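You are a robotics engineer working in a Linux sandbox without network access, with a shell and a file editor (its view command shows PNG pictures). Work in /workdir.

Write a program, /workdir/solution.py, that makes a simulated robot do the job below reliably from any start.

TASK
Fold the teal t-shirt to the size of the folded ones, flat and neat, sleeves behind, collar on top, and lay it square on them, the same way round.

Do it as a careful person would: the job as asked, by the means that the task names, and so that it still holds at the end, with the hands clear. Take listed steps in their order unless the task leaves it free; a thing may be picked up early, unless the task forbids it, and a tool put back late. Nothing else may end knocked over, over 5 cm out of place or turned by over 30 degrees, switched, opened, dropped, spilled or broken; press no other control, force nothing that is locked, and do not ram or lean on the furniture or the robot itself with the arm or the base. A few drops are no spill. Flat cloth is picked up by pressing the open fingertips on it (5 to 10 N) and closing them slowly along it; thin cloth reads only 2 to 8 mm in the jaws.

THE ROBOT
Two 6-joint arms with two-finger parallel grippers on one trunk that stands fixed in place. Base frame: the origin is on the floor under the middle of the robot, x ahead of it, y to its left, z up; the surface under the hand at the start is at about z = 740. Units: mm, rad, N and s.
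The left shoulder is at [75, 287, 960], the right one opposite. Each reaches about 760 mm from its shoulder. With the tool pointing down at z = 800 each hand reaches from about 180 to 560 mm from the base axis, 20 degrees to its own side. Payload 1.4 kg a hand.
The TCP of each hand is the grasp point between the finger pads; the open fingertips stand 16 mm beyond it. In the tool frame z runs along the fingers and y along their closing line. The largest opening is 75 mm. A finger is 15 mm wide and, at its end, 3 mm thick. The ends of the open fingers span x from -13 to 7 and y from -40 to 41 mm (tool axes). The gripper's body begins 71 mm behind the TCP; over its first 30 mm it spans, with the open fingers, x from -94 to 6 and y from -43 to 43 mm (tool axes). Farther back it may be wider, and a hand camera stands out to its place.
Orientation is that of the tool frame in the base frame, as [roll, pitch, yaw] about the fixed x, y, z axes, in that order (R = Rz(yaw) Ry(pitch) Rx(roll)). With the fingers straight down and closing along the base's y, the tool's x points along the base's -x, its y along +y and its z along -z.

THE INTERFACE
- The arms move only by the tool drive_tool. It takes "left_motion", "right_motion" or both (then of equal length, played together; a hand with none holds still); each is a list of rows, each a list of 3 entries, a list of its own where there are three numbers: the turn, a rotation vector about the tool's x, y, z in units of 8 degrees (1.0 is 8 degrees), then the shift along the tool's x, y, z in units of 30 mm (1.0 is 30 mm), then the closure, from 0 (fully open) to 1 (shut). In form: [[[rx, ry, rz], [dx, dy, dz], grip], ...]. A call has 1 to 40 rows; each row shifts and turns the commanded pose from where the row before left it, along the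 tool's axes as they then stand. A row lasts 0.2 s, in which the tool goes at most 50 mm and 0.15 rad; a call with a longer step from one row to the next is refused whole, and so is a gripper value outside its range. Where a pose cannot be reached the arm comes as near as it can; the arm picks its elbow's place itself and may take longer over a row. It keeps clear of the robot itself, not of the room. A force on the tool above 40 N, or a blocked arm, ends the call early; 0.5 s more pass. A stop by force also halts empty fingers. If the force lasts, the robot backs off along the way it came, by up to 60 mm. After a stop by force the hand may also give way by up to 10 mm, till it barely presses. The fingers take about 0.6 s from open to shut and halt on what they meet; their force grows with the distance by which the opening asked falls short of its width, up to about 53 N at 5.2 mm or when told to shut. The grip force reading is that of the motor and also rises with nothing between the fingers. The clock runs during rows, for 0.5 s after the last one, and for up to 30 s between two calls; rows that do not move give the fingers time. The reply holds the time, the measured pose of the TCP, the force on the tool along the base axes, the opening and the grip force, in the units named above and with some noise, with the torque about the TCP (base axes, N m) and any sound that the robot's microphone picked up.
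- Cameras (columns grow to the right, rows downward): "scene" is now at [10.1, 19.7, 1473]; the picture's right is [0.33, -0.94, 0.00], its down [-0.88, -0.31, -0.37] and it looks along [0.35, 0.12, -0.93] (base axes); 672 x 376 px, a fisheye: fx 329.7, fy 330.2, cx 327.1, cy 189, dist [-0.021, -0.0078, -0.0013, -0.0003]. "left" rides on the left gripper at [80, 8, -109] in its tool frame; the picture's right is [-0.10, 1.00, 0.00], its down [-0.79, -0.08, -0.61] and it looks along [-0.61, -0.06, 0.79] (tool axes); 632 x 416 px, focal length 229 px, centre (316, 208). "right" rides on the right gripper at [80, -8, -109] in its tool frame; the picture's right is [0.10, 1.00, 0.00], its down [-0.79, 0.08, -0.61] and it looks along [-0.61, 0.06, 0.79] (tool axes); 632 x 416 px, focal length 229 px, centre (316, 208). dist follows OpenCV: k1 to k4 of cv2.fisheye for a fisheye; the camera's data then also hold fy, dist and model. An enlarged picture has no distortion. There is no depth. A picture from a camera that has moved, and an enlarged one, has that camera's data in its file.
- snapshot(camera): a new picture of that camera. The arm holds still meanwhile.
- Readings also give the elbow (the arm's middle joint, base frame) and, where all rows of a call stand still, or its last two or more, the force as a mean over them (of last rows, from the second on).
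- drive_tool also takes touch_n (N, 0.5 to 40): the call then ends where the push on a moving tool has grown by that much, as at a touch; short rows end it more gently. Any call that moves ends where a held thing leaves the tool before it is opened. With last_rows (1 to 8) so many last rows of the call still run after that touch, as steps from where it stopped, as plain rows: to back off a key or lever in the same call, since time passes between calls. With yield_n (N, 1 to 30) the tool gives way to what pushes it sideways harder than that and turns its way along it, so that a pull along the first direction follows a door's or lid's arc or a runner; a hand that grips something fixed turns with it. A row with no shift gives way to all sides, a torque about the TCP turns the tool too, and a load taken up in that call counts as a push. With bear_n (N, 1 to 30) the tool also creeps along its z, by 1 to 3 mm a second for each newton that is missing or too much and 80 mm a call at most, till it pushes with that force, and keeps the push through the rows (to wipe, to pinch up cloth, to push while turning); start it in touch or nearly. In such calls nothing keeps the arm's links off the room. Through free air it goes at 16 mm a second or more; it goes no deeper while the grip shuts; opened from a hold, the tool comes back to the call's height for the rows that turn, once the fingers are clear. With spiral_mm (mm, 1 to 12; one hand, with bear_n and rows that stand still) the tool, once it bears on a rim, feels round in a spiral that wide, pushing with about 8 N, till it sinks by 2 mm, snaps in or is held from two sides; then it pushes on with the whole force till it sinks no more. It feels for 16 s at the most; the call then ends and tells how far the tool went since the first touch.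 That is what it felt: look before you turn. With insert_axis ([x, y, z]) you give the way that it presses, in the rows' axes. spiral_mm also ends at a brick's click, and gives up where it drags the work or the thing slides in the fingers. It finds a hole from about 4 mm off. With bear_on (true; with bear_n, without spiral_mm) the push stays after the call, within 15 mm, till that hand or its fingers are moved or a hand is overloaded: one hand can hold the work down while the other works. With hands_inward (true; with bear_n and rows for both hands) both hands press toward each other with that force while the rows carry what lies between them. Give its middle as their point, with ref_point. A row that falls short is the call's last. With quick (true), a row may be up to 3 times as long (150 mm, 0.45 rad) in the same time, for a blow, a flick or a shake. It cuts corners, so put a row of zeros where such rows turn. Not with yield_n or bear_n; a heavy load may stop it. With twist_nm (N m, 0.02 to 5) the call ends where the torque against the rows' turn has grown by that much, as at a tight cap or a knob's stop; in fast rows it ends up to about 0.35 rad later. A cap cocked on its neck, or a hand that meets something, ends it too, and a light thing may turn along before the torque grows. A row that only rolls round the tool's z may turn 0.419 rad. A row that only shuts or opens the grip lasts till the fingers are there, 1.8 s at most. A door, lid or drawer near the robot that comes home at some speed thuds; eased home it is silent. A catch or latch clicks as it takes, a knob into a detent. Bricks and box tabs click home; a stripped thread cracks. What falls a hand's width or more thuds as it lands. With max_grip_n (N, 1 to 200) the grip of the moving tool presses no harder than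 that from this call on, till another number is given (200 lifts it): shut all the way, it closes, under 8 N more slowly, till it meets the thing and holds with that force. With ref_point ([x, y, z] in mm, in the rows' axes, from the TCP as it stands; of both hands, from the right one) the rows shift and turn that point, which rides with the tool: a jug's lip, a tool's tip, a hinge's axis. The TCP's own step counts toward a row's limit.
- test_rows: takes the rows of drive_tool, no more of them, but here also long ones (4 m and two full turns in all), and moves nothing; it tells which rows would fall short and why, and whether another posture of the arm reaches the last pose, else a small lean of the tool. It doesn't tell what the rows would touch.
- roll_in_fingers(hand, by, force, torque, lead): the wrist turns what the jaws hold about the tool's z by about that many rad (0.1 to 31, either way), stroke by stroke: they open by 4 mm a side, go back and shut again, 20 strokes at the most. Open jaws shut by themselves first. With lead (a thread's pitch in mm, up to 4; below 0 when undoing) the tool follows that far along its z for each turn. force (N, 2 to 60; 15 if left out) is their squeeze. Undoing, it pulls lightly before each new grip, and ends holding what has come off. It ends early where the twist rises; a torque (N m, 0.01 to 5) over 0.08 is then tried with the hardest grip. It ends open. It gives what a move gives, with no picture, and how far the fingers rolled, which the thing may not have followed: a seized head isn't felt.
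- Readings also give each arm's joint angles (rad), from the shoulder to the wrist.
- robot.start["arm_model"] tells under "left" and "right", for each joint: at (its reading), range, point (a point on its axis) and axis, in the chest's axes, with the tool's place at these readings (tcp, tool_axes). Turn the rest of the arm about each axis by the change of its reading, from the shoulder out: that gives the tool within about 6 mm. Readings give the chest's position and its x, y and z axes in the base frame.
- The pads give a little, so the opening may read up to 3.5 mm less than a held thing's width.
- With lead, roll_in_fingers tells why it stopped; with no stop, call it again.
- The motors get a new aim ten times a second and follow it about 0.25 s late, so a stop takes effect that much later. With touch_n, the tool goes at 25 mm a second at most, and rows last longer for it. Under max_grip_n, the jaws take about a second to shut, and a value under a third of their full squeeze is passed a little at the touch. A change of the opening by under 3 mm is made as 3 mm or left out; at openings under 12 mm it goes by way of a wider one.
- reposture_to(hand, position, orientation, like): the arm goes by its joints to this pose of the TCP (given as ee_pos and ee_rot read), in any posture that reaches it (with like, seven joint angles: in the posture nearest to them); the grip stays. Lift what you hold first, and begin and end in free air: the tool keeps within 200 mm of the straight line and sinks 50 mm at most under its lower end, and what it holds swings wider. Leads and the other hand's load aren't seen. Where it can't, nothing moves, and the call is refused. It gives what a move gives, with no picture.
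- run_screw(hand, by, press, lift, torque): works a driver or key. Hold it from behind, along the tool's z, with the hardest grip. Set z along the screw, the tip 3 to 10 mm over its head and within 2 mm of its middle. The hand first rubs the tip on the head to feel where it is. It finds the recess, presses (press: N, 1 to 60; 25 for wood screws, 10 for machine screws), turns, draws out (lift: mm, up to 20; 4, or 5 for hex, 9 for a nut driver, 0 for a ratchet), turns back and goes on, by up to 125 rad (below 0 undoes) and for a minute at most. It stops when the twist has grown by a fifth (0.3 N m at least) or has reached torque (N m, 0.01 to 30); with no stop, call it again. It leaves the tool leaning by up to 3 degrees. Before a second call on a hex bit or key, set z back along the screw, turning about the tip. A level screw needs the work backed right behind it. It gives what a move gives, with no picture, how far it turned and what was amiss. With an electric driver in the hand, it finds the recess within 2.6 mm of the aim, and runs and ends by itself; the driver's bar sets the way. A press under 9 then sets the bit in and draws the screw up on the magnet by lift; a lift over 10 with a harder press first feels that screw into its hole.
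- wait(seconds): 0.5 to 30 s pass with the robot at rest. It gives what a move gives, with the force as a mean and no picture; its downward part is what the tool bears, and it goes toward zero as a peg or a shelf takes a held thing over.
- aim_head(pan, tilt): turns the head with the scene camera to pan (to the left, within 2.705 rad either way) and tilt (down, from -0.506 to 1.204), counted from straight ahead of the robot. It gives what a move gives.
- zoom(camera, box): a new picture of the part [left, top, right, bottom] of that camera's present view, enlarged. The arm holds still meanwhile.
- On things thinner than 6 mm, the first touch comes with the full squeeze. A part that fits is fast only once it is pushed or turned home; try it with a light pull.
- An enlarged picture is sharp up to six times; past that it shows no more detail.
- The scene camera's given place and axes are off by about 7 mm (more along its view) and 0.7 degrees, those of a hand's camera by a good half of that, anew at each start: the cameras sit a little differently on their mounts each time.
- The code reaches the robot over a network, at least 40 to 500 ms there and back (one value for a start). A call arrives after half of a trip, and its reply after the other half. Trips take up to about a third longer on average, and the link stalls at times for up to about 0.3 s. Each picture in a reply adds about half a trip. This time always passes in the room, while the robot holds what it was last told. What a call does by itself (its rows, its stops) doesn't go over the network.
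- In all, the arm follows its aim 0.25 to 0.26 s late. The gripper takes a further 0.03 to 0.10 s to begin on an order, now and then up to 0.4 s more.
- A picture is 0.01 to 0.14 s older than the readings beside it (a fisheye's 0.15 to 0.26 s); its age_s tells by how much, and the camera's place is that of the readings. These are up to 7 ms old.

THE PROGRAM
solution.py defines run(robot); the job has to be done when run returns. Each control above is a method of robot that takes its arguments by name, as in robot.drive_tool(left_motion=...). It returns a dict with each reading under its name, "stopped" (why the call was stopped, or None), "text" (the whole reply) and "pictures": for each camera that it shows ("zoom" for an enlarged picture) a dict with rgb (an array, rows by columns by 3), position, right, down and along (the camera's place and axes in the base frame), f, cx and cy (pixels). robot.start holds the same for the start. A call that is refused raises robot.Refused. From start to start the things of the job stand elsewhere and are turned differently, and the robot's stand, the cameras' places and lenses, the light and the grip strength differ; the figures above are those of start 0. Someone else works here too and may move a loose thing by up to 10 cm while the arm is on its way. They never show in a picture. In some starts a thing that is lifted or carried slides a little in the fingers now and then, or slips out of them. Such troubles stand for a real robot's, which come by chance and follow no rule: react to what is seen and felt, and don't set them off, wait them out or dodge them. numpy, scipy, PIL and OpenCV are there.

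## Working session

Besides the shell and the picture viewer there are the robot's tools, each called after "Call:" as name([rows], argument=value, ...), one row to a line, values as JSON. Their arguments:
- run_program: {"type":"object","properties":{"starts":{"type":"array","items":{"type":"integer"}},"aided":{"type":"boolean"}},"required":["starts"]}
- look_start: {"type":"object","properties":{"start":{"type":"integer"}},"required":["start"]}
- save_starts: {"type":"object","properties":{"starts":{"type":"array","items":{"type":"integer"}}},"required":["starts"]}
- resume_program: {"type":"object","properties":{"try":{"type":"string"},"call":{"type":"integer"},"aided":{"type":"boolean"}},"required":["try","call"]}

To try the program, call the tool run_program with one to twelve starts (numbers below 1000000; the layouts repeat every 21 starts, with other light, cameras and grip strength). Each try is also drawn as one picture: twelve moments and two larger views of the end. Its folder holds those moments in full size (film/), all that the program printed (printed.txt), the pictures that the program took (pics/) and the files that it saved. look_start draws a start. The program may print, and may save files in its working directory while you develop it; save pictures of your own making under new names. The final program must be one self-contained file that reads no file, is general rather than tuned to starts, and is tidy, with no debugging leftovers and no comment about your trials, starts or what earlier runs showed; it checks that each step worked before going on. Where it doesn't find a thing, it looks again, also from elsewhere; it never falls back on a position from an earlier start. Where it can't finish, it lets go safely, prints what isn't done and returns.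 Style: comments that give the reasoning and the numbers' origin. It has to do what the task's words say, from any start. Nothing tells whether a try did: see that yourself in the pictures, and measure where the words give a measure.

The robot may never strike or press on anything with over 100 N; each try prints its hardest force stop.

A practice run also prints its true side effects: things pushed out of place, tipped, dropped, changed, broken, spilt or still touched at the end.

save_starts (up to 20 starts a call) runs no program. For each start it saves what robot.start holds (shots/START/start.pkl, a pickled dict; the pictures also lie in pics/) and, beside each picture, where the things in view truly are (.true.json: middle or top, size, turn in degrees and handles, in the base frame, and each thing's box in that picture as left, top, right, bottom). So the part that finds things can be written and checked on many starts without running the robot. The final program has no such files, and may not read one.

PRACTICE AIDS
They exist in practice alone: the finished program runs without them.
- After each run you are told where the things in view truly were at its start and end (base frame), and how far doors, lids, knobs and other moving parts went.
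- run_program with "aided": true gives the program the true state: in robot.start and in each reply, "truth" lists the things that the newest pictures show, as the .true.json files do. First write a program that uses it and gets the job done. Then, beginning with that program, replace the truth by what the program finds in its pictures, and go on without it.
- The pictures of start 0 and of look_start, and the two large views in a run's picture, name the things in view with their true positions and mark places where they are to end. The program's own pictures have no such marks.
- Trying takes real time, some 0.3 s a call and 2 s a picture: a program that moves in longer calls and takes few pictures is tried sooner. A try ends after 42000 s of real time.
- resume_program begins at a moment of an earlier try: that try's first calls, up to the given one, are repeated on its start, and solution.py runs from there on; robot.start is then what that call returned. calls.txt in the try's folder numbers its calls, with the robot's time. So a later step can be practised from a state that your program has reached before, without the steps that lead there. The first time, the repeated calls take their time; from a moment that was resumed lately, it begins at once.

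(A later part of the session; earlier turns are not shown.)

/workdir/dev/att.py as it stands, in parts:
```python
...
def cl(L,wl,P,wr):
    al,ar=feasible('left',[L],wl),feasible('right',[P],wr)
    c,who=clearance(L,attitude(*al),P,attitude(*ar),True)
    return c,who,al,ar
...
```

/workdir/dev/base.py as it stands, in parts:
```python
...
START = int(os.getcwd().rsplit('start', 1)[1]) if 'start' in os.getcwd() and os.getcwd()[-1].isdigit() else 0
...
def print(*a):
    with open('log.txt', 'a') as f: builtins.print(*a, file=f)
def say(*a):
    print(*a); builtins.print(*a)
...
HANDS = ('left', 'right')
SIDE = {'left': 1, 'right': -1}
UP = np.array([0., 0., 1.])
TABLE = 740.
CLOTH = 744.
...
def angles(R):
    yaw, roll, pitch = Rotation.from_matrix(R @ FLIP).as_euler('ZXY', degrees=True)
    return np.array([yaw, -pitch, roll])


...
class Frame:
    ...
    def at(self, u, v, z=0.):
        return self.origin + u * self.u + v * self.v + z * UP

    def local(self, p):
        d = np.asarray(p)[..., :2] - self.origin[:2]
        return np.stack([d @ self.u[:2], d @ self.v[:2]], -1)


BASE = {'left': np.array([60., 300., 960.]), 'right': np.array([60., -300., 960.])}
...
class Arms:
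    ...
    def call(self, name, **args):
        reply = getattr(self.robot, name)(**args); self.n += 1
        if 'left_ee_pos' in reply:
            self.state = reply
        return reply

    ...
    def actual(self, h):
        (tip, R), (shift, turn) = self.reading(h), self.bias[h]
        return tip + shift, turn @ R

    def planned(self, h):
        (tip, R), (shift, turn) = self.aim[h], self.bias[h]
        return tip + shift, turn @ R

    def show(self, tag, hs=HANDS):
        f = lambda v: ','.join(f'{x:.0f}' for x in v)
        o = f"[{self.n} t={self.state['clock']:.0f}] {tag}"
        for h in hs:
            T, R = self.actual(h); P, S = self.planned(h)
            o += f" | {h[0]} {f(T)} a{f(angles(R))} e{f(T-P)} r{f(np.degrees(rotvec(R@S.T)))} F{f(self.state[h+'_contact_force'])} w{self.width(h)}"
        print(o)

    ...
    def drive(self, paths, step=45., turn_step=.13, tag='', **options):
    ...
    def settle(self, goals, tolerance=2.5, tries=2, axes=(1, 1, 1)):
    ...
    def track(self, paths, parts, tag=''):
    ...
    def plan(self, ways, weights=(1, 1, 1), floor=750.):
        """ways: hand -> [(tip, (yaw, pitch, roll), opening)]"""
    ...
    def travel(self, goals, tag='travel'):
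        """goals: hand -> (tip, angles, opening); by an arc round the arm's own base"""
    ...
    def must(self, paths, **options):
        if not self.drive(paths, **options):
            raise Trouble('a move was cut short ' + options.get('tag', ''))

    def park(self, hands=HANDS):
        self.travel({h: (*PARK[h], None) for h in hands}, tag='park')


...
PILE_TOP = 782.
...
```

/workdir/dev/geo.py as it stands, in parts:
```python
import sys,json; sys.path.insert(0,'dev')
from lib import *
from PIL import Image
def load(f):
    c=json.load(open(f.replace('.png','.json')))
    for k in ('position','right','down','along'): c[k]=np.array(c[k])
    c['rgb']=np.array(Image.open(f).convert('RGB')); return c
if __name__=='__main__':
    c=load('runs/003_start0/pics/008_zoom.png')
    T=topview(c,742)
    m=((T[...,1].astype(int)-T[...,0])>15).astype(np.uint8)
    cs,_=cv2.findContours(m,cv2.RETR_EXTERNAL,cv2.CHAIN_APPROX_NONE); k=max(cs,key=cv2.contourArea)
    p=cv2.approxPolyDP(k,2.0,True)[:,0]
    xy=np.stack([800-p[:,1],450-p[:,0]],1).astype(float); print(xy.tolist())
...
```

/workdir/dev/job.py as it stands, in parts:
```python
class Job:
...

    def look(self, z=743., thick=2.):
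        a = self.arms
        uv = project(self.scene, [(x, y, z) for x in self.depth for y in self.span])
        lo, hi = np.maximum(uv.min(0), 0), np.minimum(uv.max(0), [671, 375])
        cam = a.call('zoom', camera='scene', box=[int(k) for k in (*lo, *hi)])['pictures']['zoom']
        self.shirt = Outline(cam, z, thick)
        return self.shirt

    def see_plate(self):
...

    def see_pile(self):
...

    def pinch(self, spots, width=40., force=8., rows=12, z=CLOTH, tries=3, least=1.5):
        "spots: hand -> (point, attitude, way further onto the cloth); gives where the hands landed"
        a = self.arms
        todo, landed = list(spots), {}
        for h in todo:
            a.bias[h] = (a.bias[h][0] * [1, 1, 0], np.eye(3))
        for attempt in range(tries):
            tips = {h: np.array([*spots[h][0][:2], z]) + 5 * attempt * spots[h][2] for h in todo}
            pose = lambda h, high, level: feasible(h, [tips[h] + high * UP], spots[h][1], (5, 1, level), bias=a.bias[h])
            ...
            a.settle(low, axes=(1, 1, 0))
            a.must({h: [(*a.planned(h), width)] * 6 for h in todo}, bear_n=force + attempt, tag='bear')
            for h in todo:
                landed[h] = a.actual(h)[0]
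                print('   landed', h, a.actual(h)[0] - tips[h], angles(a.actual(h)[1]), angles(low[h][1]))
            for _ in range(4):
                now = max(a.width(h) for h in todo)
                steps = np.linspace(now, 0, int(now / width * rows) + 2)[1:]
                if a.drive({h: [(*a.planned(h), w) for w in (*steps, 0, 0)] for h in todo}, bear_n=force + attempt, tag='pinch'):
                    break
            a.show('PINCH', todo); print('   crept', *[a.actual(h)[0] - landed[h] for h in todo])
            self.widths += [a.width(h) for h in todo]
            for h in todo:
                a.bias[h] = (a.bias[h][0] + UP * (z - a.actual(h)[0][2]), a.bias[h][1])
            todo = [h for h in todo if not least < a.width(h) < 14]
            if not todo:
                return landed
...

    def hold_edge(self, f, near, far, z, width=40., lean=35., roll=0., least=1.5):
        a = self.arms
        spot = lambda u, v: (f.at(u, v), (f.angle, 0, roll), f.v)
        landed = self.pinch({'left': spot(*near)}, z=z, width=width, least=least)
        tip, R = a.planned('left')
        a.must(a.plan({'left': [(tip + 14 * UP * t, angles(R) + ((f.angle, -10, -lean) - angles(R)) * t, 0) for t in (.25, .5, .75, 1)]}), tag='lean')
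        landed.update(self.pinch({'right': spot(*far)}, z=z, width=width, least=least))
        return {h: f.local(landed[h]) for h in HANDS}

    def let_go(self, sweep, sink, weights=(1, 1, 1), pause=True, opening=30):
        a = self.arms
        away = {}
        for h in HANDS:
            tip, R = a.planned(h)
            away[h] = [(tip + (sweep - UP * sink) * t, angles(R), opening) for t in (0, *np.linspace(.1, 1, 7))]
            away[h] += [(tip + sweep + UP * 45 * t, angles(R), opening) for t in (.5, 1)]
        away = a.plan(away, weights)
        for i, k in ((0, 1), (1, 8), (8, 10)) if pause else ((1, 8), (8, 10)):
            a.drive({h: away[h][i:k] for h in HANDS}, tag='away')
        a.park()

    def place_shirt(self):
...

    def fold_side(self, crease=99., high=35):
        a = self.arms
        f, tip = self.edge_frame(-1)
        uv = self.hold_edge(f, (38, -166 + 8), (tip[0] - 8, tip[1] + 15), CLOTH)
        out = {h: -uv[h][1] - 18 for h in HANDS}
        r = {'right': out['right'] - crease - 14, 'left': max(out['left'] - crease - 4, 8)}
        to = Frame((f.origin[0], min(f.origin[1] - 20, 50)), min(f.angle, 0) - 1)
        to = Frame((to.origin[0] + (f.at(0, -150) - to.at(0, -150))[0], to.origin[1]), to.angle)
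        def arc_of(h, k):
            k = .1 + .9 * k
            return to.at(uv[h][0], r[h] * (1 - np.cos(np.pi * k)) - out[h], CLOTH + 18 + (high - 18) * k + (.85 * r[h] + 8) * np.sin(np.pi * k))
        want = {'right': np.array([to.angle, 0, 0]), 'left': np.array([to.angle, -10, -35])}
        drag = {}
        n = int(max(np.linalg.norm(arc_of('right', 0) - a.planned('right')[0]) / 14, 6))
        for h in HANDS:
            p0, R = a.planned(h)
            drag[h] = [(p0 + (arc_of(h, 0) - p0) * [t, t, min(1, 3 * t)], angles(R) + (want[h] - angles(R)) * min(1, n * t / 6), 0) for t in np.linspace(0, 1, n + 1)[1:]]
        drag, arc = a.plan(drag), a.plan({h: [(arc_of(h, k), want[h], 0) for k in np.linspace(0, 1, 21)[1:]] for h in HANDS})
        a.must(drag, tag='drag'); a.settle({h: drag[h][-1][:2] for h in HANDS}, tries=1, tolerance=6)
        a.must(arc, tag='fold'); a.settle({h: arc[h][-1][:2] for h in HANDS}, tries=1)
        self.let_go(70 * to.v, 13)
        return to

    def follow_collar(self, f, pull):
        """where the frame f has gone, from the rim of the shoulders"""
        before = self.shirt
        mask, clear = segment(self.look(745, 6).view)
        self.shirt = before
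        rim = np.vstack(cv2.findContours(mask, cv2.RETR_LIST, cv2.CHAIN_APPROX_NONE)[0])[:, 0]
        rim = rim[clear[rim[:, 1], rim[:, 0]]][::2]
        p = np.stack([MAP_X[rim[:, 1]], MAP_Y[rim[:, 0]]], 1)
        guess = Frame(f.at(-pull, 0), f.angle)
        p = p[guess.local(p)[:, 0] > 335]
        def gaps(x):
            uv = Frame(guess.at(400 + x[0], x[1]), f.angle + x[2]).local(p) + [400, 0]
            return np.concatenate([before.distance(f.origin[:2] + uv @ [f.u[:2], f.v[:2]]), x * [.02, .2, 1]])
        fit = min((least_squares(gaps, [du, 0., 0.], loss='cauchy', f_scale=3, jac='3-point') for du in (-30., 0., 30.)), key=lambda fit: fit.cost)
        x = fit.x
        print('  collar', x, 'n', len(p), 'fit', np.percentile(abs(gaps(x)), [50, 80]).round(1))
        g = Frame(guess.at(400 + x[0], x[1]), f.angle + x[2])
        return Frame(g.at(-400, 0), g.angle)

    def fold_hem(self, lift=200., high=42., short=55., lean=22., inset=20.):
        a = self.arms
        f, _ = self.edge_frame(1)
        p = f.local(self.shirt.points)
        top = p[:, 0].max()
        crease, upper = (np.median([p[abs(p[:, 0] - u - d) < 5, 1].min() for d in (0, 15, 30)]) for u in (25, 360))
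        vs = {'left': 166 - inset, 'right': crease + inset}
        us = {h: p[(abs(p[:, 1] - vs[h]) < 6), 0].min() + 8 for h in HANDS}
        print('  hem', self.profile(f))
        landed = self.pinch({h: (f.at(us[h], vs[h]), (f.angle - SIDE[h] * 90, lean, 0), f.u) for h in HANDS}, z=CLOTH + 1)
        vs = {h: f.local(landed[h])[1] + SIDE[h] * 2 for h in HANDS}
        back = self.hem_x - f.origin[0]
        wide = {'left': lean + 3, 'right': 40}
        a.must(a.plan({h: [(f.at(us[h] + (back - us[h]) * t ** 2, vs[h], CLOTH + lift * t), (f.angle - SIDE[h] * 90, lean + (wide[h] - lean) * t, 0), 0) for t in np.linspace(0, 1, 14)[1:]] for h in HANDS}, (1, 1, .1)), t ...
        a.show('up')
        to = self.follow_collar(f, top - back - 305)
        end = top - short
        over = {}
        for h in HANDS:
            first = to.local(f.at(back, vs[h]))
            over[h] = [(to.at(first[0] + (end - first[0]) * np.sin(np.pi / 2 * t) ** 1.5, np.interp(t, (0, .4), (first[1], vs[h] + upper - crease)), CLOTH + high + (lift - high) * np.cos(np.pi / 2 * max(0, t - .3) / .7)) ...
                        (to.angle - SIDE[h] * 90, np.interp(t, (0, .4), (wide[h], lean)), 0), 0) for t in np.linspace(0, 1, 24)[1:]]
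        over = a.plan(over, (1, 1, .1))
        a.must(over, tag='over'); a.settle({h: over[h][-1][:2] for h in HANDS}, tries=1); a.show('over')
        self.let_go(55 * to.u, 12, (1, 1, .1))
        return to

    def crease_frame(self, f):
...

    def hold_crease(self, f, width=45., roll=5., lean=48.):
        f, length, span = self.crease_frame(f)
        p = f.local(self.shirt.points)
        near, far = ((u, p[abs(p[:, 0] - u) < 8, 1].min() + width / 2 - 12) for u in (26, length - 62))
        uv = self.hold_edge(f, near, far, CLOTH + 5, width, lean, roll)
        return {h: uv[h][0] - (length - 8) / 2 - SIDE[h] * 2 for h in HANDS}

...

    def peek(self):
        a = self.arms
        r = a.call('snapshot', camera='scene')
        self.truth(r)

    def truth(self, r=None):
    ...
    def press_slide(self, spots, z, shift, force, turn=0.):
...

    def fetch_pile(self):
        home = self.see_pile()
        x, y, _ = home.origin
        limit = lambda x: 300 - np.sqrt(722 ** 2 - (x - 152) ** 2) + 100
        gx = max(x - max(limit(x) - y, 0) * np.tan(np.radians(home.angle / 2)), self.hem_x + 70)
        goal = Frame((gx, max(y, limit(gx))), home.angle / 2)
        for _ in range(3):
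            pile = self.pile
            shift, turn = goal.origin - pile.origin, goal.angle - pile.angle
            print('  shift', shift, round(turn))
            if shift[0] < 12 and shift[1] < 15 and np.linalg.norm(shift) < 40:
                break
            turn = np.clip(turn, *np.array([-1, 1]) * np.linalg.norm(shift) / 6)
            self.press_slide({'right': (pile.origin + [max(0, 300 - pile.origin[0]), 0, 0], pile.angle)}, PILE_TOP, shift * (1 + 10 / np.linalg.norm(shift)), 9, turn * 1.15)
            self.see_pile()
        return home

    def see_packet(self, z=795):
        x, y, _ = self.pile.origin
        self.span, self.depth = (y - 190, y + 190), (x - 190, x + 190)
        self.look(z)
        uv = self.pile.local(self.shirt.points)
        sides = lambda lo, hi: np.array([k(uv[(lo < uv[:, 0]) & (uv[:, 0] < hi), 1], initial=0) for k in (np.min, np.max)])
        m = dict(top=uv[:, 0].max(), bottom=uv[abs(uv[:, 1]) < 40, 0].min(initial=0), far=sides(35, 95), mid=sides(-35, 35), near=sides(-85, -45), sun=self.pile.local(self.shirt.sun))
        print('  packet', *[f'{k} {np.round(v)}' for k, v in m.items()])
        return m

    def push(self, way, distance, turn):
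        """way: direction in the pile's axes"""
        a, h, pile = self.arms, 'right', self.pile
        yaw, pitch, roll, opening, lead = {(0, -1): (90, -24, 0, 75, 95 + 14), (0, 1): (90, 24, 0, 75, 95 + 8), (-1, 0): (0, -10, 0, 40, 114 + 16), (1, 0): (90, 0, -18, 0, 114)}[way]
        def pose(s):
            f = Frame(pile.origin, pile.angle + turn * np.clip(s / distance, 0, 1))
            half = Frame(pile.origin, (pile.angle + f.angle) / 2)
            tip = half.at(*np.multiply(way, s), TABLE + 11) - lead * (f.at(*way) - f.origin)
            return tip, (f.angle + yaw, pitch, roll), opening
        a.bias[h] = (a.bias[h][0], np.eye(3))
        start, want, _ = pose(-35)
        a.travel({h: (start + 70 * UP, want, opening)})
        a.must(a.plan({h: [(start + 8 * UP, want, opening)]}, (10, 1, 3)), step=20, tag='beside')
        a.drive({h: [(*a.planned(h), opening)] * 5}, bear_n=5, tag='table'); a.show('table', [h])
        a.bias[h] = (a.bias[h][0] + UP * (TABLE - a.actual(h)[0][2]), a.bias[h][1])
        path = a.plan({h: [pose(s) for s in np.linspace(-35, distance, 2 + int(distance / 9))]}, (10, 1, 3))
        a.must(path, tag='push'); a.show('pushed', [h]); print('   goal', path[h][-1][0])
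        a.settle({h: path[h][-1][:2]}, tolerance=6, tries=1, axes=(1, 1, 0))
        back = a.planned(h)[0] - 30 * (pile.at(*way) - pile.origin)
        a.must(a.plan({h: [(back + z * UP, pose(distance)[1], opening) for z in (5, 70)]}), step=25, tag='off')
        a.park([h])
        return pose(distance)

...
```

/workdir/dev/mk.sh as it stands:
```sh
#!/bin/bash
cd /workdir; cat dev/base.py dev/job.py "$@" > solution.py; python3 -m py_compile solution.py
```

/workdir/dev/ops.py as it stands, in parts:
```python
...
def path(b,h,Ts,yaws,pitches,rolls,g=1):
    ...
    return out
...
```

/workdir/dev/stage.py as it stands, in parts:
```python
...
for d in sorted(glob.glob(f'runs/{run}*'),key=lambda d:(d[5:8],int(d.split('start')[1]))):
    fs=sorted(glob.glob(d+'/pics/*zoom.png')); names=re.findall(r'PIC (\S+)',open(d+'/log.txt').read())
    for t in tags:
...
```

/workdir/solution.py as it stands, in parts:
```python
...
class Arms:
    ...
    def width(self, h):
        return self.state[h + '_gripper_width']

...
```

View /workdir/pics/sheet.png

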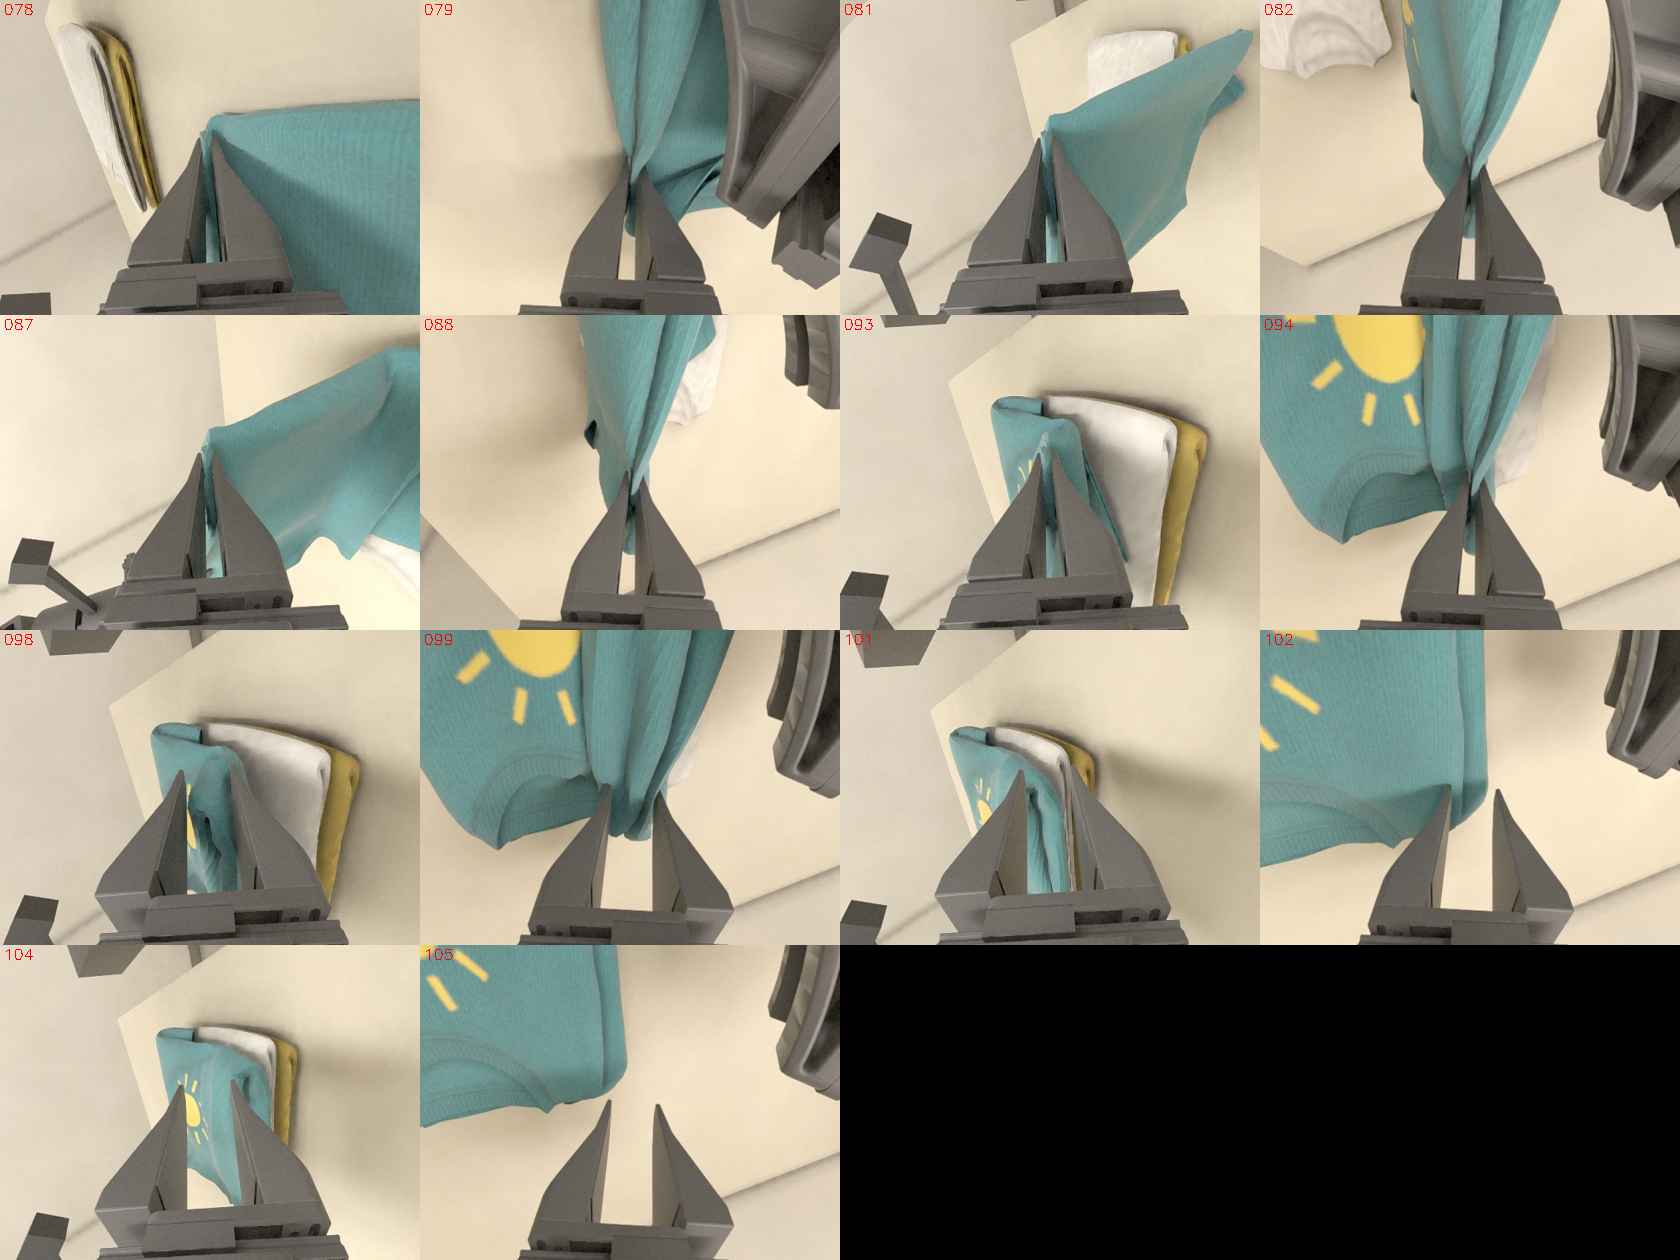

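```bash
cd /workdir
cat > dev/att3.py <<'E'
import sys; sys.path.insert(0,'dev')
from att import *
for wl in [(0,-10,-48),(0,5,-48),(0,12,-48),(10,8,-48),(0,8,-56)]:
    o=[]
    for x,y in ((315,-30),(350,-70)):
        for dz,dy in ((0,0),(55,0),(100,0),(100,-40),(100,-80)):
            c,who,al,ar=cl(np.array([x+36,y,763.]),wl,np.array([x+175,y+dy,749.+dz]),(0,0,5)); o.append(f'{c:4.0f}')
    print(wl,al,*o)
piles=[(307,-231,2),(314,-300,-12),(314,-310,12),(380,-280,8),(380,-280,-12),(480,-245,12),(480,-245,-10)]
for wl,wr in [((0,-4,-48),(0,0,20)),((0,-4,-48),(0,0,30)),((6,-4,-48),(0,0,20)),((0,-4,-48),(-10,0,25))]:
    print(wl,wr)
    for v,z in ((210,285),(130,270),(40,260),(-55,250),(-100,165),(-30,125),(36,45),(106,33)):
        o=[]
        for x,y,an in piles:
            f=Frame((x,y),an); c,who,al,ar=cl(f.at(-78,v,782+z),np.add(wl,(an,0,0)),f.at(62,v,782+z),np.add(wr,(an,0,0))); o.append(f'{c:4.0f} {al[1]:3.0f},{al[2]:3.0f} {ar[1]:3.0f} |')
        print('  ',f'{v:4d} {z:3d}',*o)
E
python3 dev/att3.py
```

```text
(0, -10, -48) [  0. -10. -48.]   38   29   28   66  105   37   29   27   65  104
(0, 5, -48) [  0.   5. -48.]   58   56   60   94  130   56   55   58   93  129
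(0, 12, -48) [  0.  12. -48.]   71   70   78  107  141   69   70   76  107  141
(10, 8, -48) [ 10.   8. -48.]   77   82   87  118  151   75   81   84  115  149
(0, 8, -56) [  0.   8. -56.]   73   69   84  113  147   71   69   84  113  147
(0, -4, -48) (0, 0, 20)
    210 285   50  -4,-48   5 |   50  -4,-48   5 |   49  -4,-48   7 |   50  -4,-48  10 |   51  -4,-48  10 |   45  -4,-48  22 |   52   3,-52  20 |
    130 270   50  -4,-48   4 |   50  -4,-48   4 |   48  -4,-48   9 |   49  -4,-48  11 |   54  -3,-49   8 |   45  -4,-48  22 |   58   3,-53  19 |
     40 260   49  -4,-48   6 |   55  -3,-50   6 |   47  -4,-48  12 |   47  -4,-48  13 |   66  -0,-52   8 |   42  -2,-52  24 |   63   4,-57  18 |
    -55 250   48  -4,-48   9 |   78   2,-58   9 |   37  -1,-62  15 |   60   1,-61  16 |   85   4,-60  10 |   36   4,-66  29 |   65   8,-63  18 |
   -100 165   50  -4,-48   0 |   78   3,-59   0 |   59   1,-67   4 |   51   3,-64   7 |   81   5,-60   0 |   56   6,-70  22 |   88   9,-63  10 |
    -30 125   50  -4,-48   0 |   53  -3,-49   0 |   50  -4,-48   0 |   50  -4,-48   0 |   63  -1,-51   0 |   61  -1,-53  14 |   81   3,-54   5 |
     36  45   50  -4,-48   0 |   50  -4,-48   0 |   50  -4,-48   0 |   50  -4,-48   0 |   50  -4,-48   0 |   49  -4,-48   6 |   59  -2,-49   1 |
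    106  33   50  -4,-48   0 |   50  -4,-48   0 |   50  -4,-48   0 |   50  -4,-48   0 |   50  -4,-48   0 |   49  -4,-48   4 |   50  -4,-48   3 |
(0, -4, -48) (0, 0, 30)
    210 285   53  -4,-48   1 |   53  -4,-48   1 |   53  -4,-48   4 |   53  -4,-48   7 |   54  -4,-48   6 |   54  -4,-48  17 |   65   3,-52  16 |
    130 270   53  -4,-48   1 |   53  -4,-48   1 |   52  -4,-48   7 |   53  -4,-48   8 |   57  -3,-49   4 |   53  -4,-48  18 |   70   3,-53  14 |
     40 260   53  -4,-48   4 |   58  -3,-50   4 |   50  -4,-48  12 |   51  -4,-48  12 |   70  -0,-52   5 |   48  -2,-52  21 |   74   4,-57  13 |
    -55 250   51  -4,-48   9 |   82   2,-58   9 |   38  -1,-62  17 |   64   1,-61  17 |   89   4,-60   9 |   39   4,-66  26 |   74   8,-63  15 |
   -100 165   54  -4,-48   0 |   78   3,-59   0 |   63   1,-67   8 |   57   3,-64  10 |   88   5,-60   2 |   54   6,-70  22 |   93   9,-63   9 |
    -30 125   53  -4,-48   0 |   56  -3,-49   0 |   53  -4,-48   0 |   54  -4,-48   1 |   66  -1,-51   0 |   65  -1,-53  14 |   85   3,-54   4 |
     36  45   53  -4,-48   0 |   53  -4,-48   0 |   53  -4,-48   0 |   53  -4,-48   0 |   53  -4,-48   0 |   52  -4,-48   6 |   63  -2,-49   0 |
    106  33   53  -4,-48   0 |   53  -4,-48   0 |   53  -4,-48   0 |   53  -4,-48   0 |   53  -4,-48   0 |   53  -4,-48   3 |   53  -4,-48   1 |
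(6, -4, -48) (0, 0, 20)
    210 285   62  -4,-48   5 |   62  -4,-48   5 |   61  -4,-48   7 |   62  -4,-48  10 |   63  -4,-48  10 |   45  -4,-48  22 |   52   0,-51  20 |
    130 270   62  -4,-48   4 |   62  -4,-48   4 |   60  -4,-48   9 |   61  -4,-48  11 |   62  -4,-48   8 |   46  -4,-48  22 |   57   0,-52  19 |
     40 260   61  -4,-48   6 |   61  -4,-48   6 |   55  -4,-48  12 |   59  -4,-48  13 |   70  -2,-50   8 |   41  -3,-50  24 |   62   2,-55  18 |
    -55 250   60  -4,-48   9 |   76   0,-57   9 |   29  -2,-61  15 |   52  -1,-60  16 |   84   2,-58  10 |   36   2,-64  29 |   65   6,-62  18 |
   -100 165   61  -4,-48   0 |   73   1,-57   0 |   57  -1,-67   4 |   46   1,-63   7 |   76   3,-58   0 |   56   4,-69  22 |   87   6,-62  10 |
    -30 125   62  -4,-48   0 |   62  -4,-48   0 |   59  -4,-48   0 |   59  -4,-48   0 |   66  -3,-49   0 |   67  -2,-51  14 |   84   1,-53   5 |
     36  45   62  -4,-48   0 |   62  -4,-48   0 |   62  -4,-48   0 |   62  -4,-48   0 |   62  -4,-48   0 |   60  -4,-48   6 |   61  -4,-48   1 |
    106  33   61  -4,-48   0 |   62  -4,-48   0 |   55  -6,-47   0 |   62  -4,-48   0 |   62  -4,-48   0 |   61  -4,-48   4 |   61  -4,-48   3 |
(0, -4, -48) (-10, 0, 25)
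    210 285   53  -4,-48   0 |   53  -4,-48   0 |   53  -4,-48   2 |   53  -4,-48   5 |   54  -4,-48   5 |   49  -4,-48  15 |   54   3,-52  14 |
    130 270   53  -4,-48   0 |   53  -4,-48   0 |   52  -4,-48   4 |   52  -4,-48   6 |   57  -3,-49   2 |   50  -4,-48  16 |   61   3,-53  12 |
     40 260   53  -4,-48   1 |   59  -3,-50   1 |   51  -4,-48   9 |   51  -4,-48   9 |   70  -0,-52   3 |   46  -2,-52  18 |   67   4,-57  11 |
    -55 250   52  -4,-48   5 |   82   2,-58   6 |   37  -1,-62  13 |   62   1,-61  13 |   86   4,-60   6 |   39   4,-66  23 |   69   8,-63  12 |
   -100 165   53  -4,-48   0 |   86   3,-59   0 |   62   1,-67   4 |   55   3,-64   5 |   95   5,-60   0 |   55   6,-70  19 |   89   9,-63   6 |
    -30 125   53  -4,-48   0 |   56  -3,-49   0 |   53  -4,-48   0 |   54  -4,-48   0 |   66  -1,-51   0 |   66  -1,-53  10 |   85   3,-54   1 |
     36  45   53  -4,-48   0 |   53  -4,-48   0 |   53  -4,-48   0 |   53  -4,-48   0 |   53  -4,-48   0 |   53  -4,-48   2 |   63  -2,-49   0 |
    106  33   53  -4,-48   0 |   53  -4,-48   0 |   53  -4,-48   0 |   53  -4,-48   0 |   53  -4,-48   0 |   53  -4,-48   0 |   53  -4,-48   0 |
```

```bash
cd /workdir && cp dev/job.py dev/job_024.py && python3 - <<'E'
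import re
s=open('dev/job.py').read()
def rep(a,b,n=1):
    global s
    assert s.count(a)>=1,a
    s=s.replace(a,b)
rep("def look(self, z=743., thick=2.):\n        a = self.arms\n","def look(self, z=743., thick=2., tag='flat'):\n        a = self.arms; print('PIC', tag)\n")
rep("tries=3, least=1.5):","tries=3, least=1.5, creep=0.):")
rep("""                if a.drive({h: [(*a.planned(h), w) for w in (*steps, 0, 0)] for h in todo}""","""                if a.drive({h: [(a.planned(h)[0] + spots[h][2] * creep * (now - w) / width, a.planned(h)[1], w) for w in (*steps, 0, 0)] for h in todo}""")
a,b=s.index("    def hold_edge"),s.index("    def let_go")
s=s[:a]+'''    def hold_edge(self, f, near, far, z, lean, roll=0., **options):
        a = self.arms
        spot = lambda u, v: (f.at(u, v), (f.angle, 0, roll), f.v)
        landed = self.pinch({'left': spot(*near)}, z=z, **options)
        tip, R = a.planned('left')
        a.must(a.plan({'left': [(tip + 14 * UP * t, angles(R) + (np.add(lean, (f.angle, 0, 0)) - angles(R)) * t, 0) for t in (.25, .5, .75, 1)]}), tag='lean')
        landed.update(self.pinch({'right': spot(*far)}, z=z, **options))
        return {h: f.local(landed[h]) for h in HANDS}

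'''+s[b:]
rep("def fold_side(self, crease=99., high=35):","def fold_side(self, crease=77., high=35):")
rep("(tip[0] - 8, tip[1] + 15), CLOTH)","(tip[0] - 8, tip[1] + 15), CLOTH, (5, 5, -38))")
rep("r = {'right': out['right'] - crease - 14, 'left': max(out['left'] - crease - 4, 8)}","r = {'right': out['right'] - crease - 16, 'left': max(out['left'] - crease - 13, 8)}")
rep("min(f.origin[1] - 20, 50)), min(f.angle, 0) - 1)","min(f.origin[1] - 20, max(35, self.pile.origin[1] + 285))), min(f.angle, 0) - 1)")
rep("want = {'right': np.array([to.angle, 0, 0]), 'left': np.array([to.angle, -10, -35])}","want = {'right': np.array([to.angle, 0, 10]), 'left': np.array([to.angle + 5, 5, -38])}")
rep("self.look(745, 6).view","self.look(745, 6, 'collar').view")
rep("short=55., lean=22., inset=20.):","short=80., lean=22., inset=20., inside=12., sweep=55., sink=12.):")
rep("vs[h] + upper - crease))","vs[h] + upper - crease + inside))")
rep("self.let_go(55 * to.u, 12, (1, 1, .1))","self.let_go(sweep * to.u, sink, (1, 1, .1))")
a,b=s.index("    def hold_crease"),s.index("    def peek")
s=s[:a]+'''    def hold_crease(self, f, width=45., creep=0.):
        f, length, span = self.crease_frame(f)
        p = f.local(self.shirt.points)
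        near, far = ((u, p[abs(p[:, 0] - u) < 8, 1].min() + width / 2 - 12) for u in (34, length - 55))
        uv = self.hold_edge(f, near, far, CLOTH + 5, (8, 8, -50), 5, width=width, creep=creep)
        return {h: uv[h][0] - length / 2 - SIDE[h] * 2 for h in HANDS}, span - 256

    def lay(self, us, crease, ahead=14., skew=0., high=45.):
        a, pile = self.arms, self.pile
        half = 94 + .3 * (crease - 80)
        end = (half - 66, high)
        drag, turn = (-55., 255 + (end[0] - 25) - 2 * (99 - half)), (-98., 175.)
        want = {'left': np.array([pile.angle + 4, -2, -48]), 'right': np.array([pile.angle, 0, 25])}
        def at(h, v, z, du=ahead, t=0):
            return pile.at(us[h] + du, v - SIDE[h] * skew / 2 * np.sin(t), PILE_TOP + z - SIDE[h] * skew / 2 * np.cos(t)), want[h], 0
        up, first = {}, np.array([130, drag[1] + 25])
        for h in HANDS:
            p0, R = a.planned(h)
            p1 = at(h, *first)[0]
            up[h] = [(p0 + (p1 - p0) * [t ** 1.5, t ** 1.5, t], angles(R) + (want[h] - angles(R)) * min(1, 3 * t), 0) for t in np.linspace(0, 1, 20)[1:]]
        across = a.plan({h: [at(h, *(first + (drag - first) * t)) for t in np.linspace(0, 1, 16)[1:]] for h in HANDS})
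        down = a.plan({h: [at(h, *(drag + np.subtract(turn, drag) * t), ahead * (1 - t / 2)) for t in np.linspace(0, 1, 8)[1:]] for h in HANDS})
        arc = a.plan({h: [at(h, turn[0] + (end[0] - turn[0]) * np.sin(t), end[1] + (turn[1] - end[1]) * (np.cos(t) - .1 * np.sin(2 * t)), ahead / 2 * np.cos(t), t) for t in np.linspace(0, np.pi / 2, 18)[1:]] for h in HANDS})
        up = a.plan(up)
        a.track(up, 1, 'up'); a.show('up')
        a.track(across, 2, 'across'); a.show('across'); self.see_packet(783, 'drag')
        a.track(down, 1, 'down'); a.show('down')
        a.track(arc, 2, 'arc'); a.settle({h: arc[h][-1][:2] for h in HANDS}, tries=1); a.show('laid'); self.see_packet(795, 'laid')
        self.let_go(70 * pile.v, 12, pause=False)

'''+s[b:]
a,b=s.index("    def fetch_pile"),s.index("    def see_packet")
s=s[:a]+'''    def fetch_pile(self):
        home = self.see_pile()
        angle = min(home.angle, home.angle / 2)
        def goal(pile, angle):
            x = max(pile.origin[0], self.hem_x + 62 + abs(angle))
            hand = Frame((x, pile.origin[1]), angle).at(-78, -100) - BASE['left']
            return np.array([x - pile.origin[0], max(-np.sqrt(722 ** 2 - hand[0] ** 2) - hand[1], 0), 0])
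        for _ in range(3):
            pile = self.pile
            shift, turn = goal(pile, pile.angle), angle - pile.angle
            print('  shift', shift, round(turn))
            if shift[0] < 12 and shift[1] < 15:
                break
            turn = np.clip(turn, *np.array([-1, 1]) * np.linalg.norm(shift) / 6)
            shift = goal(pile, pile.angle + turn)
            shift[0] = max(shift[0], -shift[1] * np.tan(np.radians(home.angle)) / 2 if pile.origin[0] > self.hem_x + 100 else 0)
            self.press_slide({'right': (pile.origin + [max(0, 300 - pile.origin[0]), 0, 0], pile.angle)}, PILE_TOP, shift * (1 + 10 / np.linalg.norm(shift)), 9, turn * 1.15)
            self.see_pile()
        return home

'''+s[b:]
rep("def see_packet(self, z=795):","def see_packet(self, z=795, tag='packet'):")
rep("self.look(z)\n","self.look(z, 2, tag)\n")
rep("print('  packet',","print('  ' + tag,")
s=s[:s.index("    def push(")]+'''    def push(self, shift, turn):
        a, h, pile = self.arms, 'right', self.pile
        distance = np.linalg.norm(shift)
        way = shift / distance
        def pose(s):
            f = Frame(pile.origin + way * s, pile.angle + turn * np.clip(s / distance, 0, 1))
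            return f.origin + way * (95 + 9) / (way @ f.v) + TABLE * UP, (f.angle + 90, -10, 0), 75
        a.bias[h] = (a.bias[h][0] * [1, 1, 0], np.eye(3))
        start, want, _ = pose(-45)
        a.travel({h: (start + 90 * UP, want, 75)})
        low = a.plan({h: [(start + 18 * UP, want, 75)]}, (10, 1, 3))
        a.must(low, step=20, tag='beside'); a.settle({h: low[h][0][:2]}, tolerance=5, tries=1, axes=(1, 1, 0))
        a.must({h: [(*a.planned(h), 75)] * 7}, bear_n=3, tag='table'); a.show('table', [h])
        a.bias[h] = (a.bias[h][0] + UP * (TABLE - a.actual(h)[0][2]), a.bias[h][1])
        path = a.plan({h: [pose(s) for s in np.linspace(-45, distance + 15, 2 + int(distance / 9) + 6)[1:]]}, (10, 1, 3))
        a.drive(path, bear_n=3, tag='push'); a.show('pushed', [h]); print('   goal', pose(distance)[0])
        back = a.planned(h)[0] - 30 * way
        a.must(a.plan({h: [(back + z * UP, pose(distance)[1], 75) for z in (12, 90)]}), step=25, tag='off')
        a.park([h])

    def packet_pose(self):
        centre, size, angle = cv2.minAreaRect(self.shirt.points.astype(np.float32))
        return Frame(centre, (angle + 45) % 90 - 45)

    def return_pile(self, home):
        for _ in range(3):
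            pile, before = self.pile, self.packet_pose()
            u, v = pile.local(home.origin)
            print('  return', round(u), round(v), round(home.angle - pile.angle))
            if np.hypot(u, v) < 28 or v > -15:
                return
            shift = pile.at(np.clip(u, .22 * v, -.22 * v), v) - pile.origin
            turn = np.clip(home.angle - pile.angle, v / 15, -v / 15)
            self.push(shift, turn)
            self.pile = Frame(pile.origin + shift, pile.angle + turn)
            self.see_packet(795, 'pushed')
            after = self.packet_pose()
            self.pile = Frame(after.at(*before.local(pile.origin)), pile.angle + after.angle - before.angle)
            print('  pile now', self.pile.origin, round(self.pile.angle), 'wanted', pile.origin + shift, round(pile.angle + turn)); self.truth()
'''
open('dev/job.py','w').write(s)
E
cat > dev/x7.py <<'E'


def run(robot):
    t0 = time.time(); j = Job(robot); a = j.arms
    k, layout = divmod(START, 21)
    hem = [{}, dict(high=36, sink=18, sweep=75, short=85)][k & 1]
    creep = [0, 12][k >> 1 & 1]
    lay = [{}, dict(skew=10, ahead=6)][k >> 2 & 1]
    print('VAR', hem, creep, lay)
    try:
        a.call('aim_head', pan=0., tilt=1.1); a.park(); j.see_pile(); j.see_plate(); j.look()
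        j.place_shirt()
        to = j.fold_side(); j.span = (-250, 400); j.look(745, 6, 'side')
        to = j.fold_hem(**hem); j.look(749, 14, 'piece')
        home = j.fetch_pile()
        j.lay(*j.hold_crease(to, creep=creep), **lay); j.see_packet(); j.truth()
        j.return_pile(home)
    except Trouble as e:
        say('TROUBLE', e)
    say('real', round(time.time() - t0), j.widths)
E
sh dev/mk.sh dev/x7.py; python3 -c "
L=[0,2,3,5,6,8,9,13,15,18,19,10]
print([21*(16+i%8)+l for i,l in enumerate(L)])"; ls dev/*.py
```

```text
[336, 359, 381, 404, 426, 449, 471, 496, 351, 375, 397, 409]
dev/al.py
dev/att.py
dev/att2.py
dev/att3.py
dev/base.py
dev/base_F1.py
dev/coll.py
dev/coll2.py
dev/crop.py
dev/ends.py
dev/geo.py
dev/job.py
dev/job_019.py
dev/job_024.py
dev/job_F1.py
dev/kin.py
dev/lay.py
dev/lib.py
dev/ops.py
dev/packets.py
dev/sheet.py
dev/stage.py
dev/tops.py
dev/x1.py
dev/x2.py
dev/x3.py
dev/x4.py
dev/x5.py
dev/x6.py
dev/x7.py
dev/x8.py
dev/x9.py
```

```bash
cd /workdir && cat dev/geo.py | head -30; cat > dev/mock.py <<'E'
# dry run of solution.py on ideal arms with the pictures of an earlier try: mock.py runs/NNN_startK
import sys,glob,os,pickle,re,tempfile,numpy as np; sys.path.insert(0,'/workdir/dev')
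from geo import load
from scipy.spatial.transform import Rotation as Ro
d=os.path.abspath(sys.argv[1]); start=int(d.split('start')[1])
class Mock:
    class Refused(Exception): pass
    def __init__(s):
        s.st=pickle.load(open(f'/workdir/shots/{min(start%21,19)}/start.pkl','rb')); s.start=dict(s.st); s.n=0
        s.pics={k:[f for f in sorted(glob.glob(f'{d}/pics/*_{k}.png')) if not os.path.basename(f).startswith('000')] for k in ('scene','left','right','zoom')}
    def reply(s,**k):
        s.n+=1; return dict(s.st,stopped=None,text='',**k)
    def pic(s,k):
        f=s.pics[k].pop(0) if len(s.pics[k])>1 else s.pics[k][0]
        return s.reply(pictures={k:load(f)})
    def snapshot(s,camera): return s.pic(camera)
    def zoom(s,camera,box):
        assert box[2]>box[0] and box[3]>box[1],box
        return s.pic('zoom')
    def aim_head(s,**k): return s.reply()
    def wait(s,**k): return s.reply()
    def test_rows(s,**k): return s.reply()
    def drive_tool(s,**k):
        ls=[len(k[h+'_motion']) for h in ('left','right') if h+'_motion' in k]; assert len(set(ls))==1 and 0<ls[0]<=40,ls
        for h in ('left','right'):
            P,R=np.array(s.st[h+'_ee_pos']),Ro.from_euler('xyz',s.st[h+'_ee_rot']).as_matrix()
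            for r,t,g in k.get(h+'_motion',[]):
                assert np.linalg.norm(t)*30<=50 and np.linalg.norm(r)*np.radians(8)<=.15 and 0<=g<=1,(r,t,g)
                P=P+R@np.array(t)*30; R=R@Ro.from_rotvec(np.radians(8)*np.array(r)).as_matrix(); s.st[h+'_gripper_width']=max(75*(1-g),6.)
            s.st[h+'_ee_pos'],s.st[h+'_ee_rot']=P.tolist(),Ro.from_matrix(R).as_euler('xyz').tolist()
        s.st['clock']+=.2*ls[0]+.5
        return s.reply()
w=f'/tmp/mock/900_start{sys.argv[2] if len(sys.argv)>2 else start}'; os.makedirs(w,exist_ok=True); os.chdir(w); open('log.txt','w')
g={}; exec(compile(open('/workdir/solution.py').read(),'/workdir/solution.py','exec'),g); m=Mock(); g['run'](m); print('calls',m.n,'clock',m.st['clock'],w+'/log.txt')
E
time python3 dev/mock.py runs/024_start269 && grep -vE '^\[|reg|crept|landed|track' /tmp/mock/900_start269/log.txt | cut -c1-200
```

```text
import sys,json; sys.path.insert(0,'dev')
from lib import *
from PIL import Image
def load(f):
    c=json.load(open(f.replace('.png','.json')))
    for k in ('position','right','down','along'): c[k]=np.array(c[k])
    c['rgb']=np.array(Image.open(f).convert('RGB')); return c
if __name__=='__main__':
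    c=load('runs/003_start0/pics/008_zoom.png')
    T=topview(c,742)
    m=((T[...,1].astype(int)-T[...,0])>15).astype(np.uint8)
    cs,_=cv2.findContours(m,cv2.RETR_EXTERNAL,cv2.CHAIN_APPROX_NONE); k=max(cs,key=cv2.contourArea)
    p=cv2.approxPolyDP(k,2.0,True)[:,0]
    xy=np.stack([800-p[:,1],450-p[:,0]],1).astype(float); print(xy.tolist())
    a=np.arctan2(11+12,624-190); U=np.array([np.cos(a),np.sin(a)]); V=np.array([-U[1],U[0]])
    print(np.stack([(xy-[190,-12])@U,(xy-[190,-12])@V],1).round().tolist())
real 2 [6.0, 6.0, 6.0, 6.0, 6.0, 6.0]
calls 61 clock 117.60000000000002 /tmp/mock/900_start269/log.txt
VAR {} 0 {'skew': 10, 'ahead': 6}
    ! 
  pile [ 360.  -271.9    0. ] -8.1 [211.7 172.3]
  plate 162.5
PIC flat
  frame [237.7  83.8   0. ] 2.6 tip [324.4 255.3] top 434.0
  table edge 186.0 goal 239.05 shift [1.4 0.  0. ]
  frame [235.5  90.5   0. ] 3.0 tip [ 328.2 -255.7] top 436.0
    ! 
    ! 
    ! 
    ! 
    ! 
    ! 
    ! 
    ! 
    ! 
    ! 
    ! 
    ! 
    ! 
    ! 
    ! 
PIC side
  frame [243.  36.   0.] 0.0 tip [325.5 254.1] top 431.0
  hem u -1 431 v -96:165 -98:166 -96:166 -96:254 -95:129
    ! 
    ! 
    ! 
    ! 
    ! 
PIC collar
  collar [ 7.5 -1.6 -1.6] n 186 fit [0.3 0.6]
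    ! 
    ! 
    ! 
    ! 
    ! 
PIC piece
  pile [ 359.8 -271.1    0. ] -8.9 [211.2 172.9]
  shift [0. 0. 0.] 0
  piece [323.6 -52.    0. ] -3.3 len 219.0 span 348.0 edge [-0.6  0.6  0.1 -0.5 -0.2 -0.3  0.7]
    ! 
    ! 
    ! 
    ! 
    ! 
    ! 
    ! 
    ! 
    ! 
    ! 
    ! 
    ! 
PIC drag
  drag top 120.0 bottom -111.0 far [-105.  112.] mid [-102.  111.] near [-93. 106.] sun [[ -8. -12.]]
    ! 
    ! 
    ! 
PIC laid
  laid top 111.0 bottom -116.0 far [-100.  114.] mid [-98. 113.] near [-89. 109.] sun [[-14.  -8.]]
    ! 
    ! 
    ! 
PIC packet
  packet top 111.0 bottom -116.0 far [-100.  114.] mid [-98. 113.] near [-89. 109.] sun [[-14.  -8.]]
  return 0 0 0
real 2 [6.0, 6.0, 6.0, 6.0, 6.0, 6.0]
real	0m2.389s
user	0m2.349s
sys	0m0.239s
```

```bash
cd /workdir && sed -i "s/stopped=None,text=''/stopped=None,text='clock'/" dev/mock.py && cp solution.py /tmp/keep.py && sed -i 's/j.return_pile(home)/j.return_pile(Frame(home.origin + [20, -150, 0], 5))/; s/home = self.see_pile()/home = self.see_pile(); self.pile = Frame((330, -450), 12)/' solution.py && python3 dev/mock.py runs/024_start269 && tail -n 12 /tmp/mock/900_start269/log.txt | cut -c1-200; grep -E 'shift|nosolve' /tmp/mock/900_start269/log.txt; cp /tmp/keep.py solution.py
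```

```text
TROUBLE no pile
real 1 [6.0, 6.0, 6.0, 6.0]
calls 44 clock 84.80000000000004 /tmp/mock/900_start269/log.txt
   crept [-0.  0.  0.] [0. 0. 0.]
[29 t=59] up | l 239,187,944 a-90,25,-0 e-0,-0,0 r0,0,-0 F-1,0,-1 w6.0 | r 239,-46,944 a90,40,0 e0,0,0 r0,0,0 F-0,-1,0 w6.0
PIC collar
  collar [ 7.5 -1.6 -1.6] n 186 fit [0.3 0.6]
[31 t=64] over | l 476,200,786 a-92,22,-0 e-0,-0,0 r0,0,0 F-1,0,-1 w6.0 | r 470,-33,786 a88,22,0 e0,0,0 r0,0,-0 F-0,-1,0 w6.0
PIC piece
  pile [ 359.8 -271.1    0. ] -8.9 [211.2 172.9]
  shift [  0.  174.6   0. ] -21
[40 t=77] press | r 330,-450,794 a12,0,0 e0,0,0 r0,0,0 F-0,-1,0 w75.0
[41 t=81] slid | r 330,-303,794 a-12,0,0 e0,0,0 r0,0,0 F-0,-1,0 w75.0
TROUBLE no pile
real 1 [6.0, 6.0, 6.0, 6.0]
  table edge 186.0 goal 239.05 shift [1.4 0.  0. ]
  shift [  0.  174.6   0. ] -21
```

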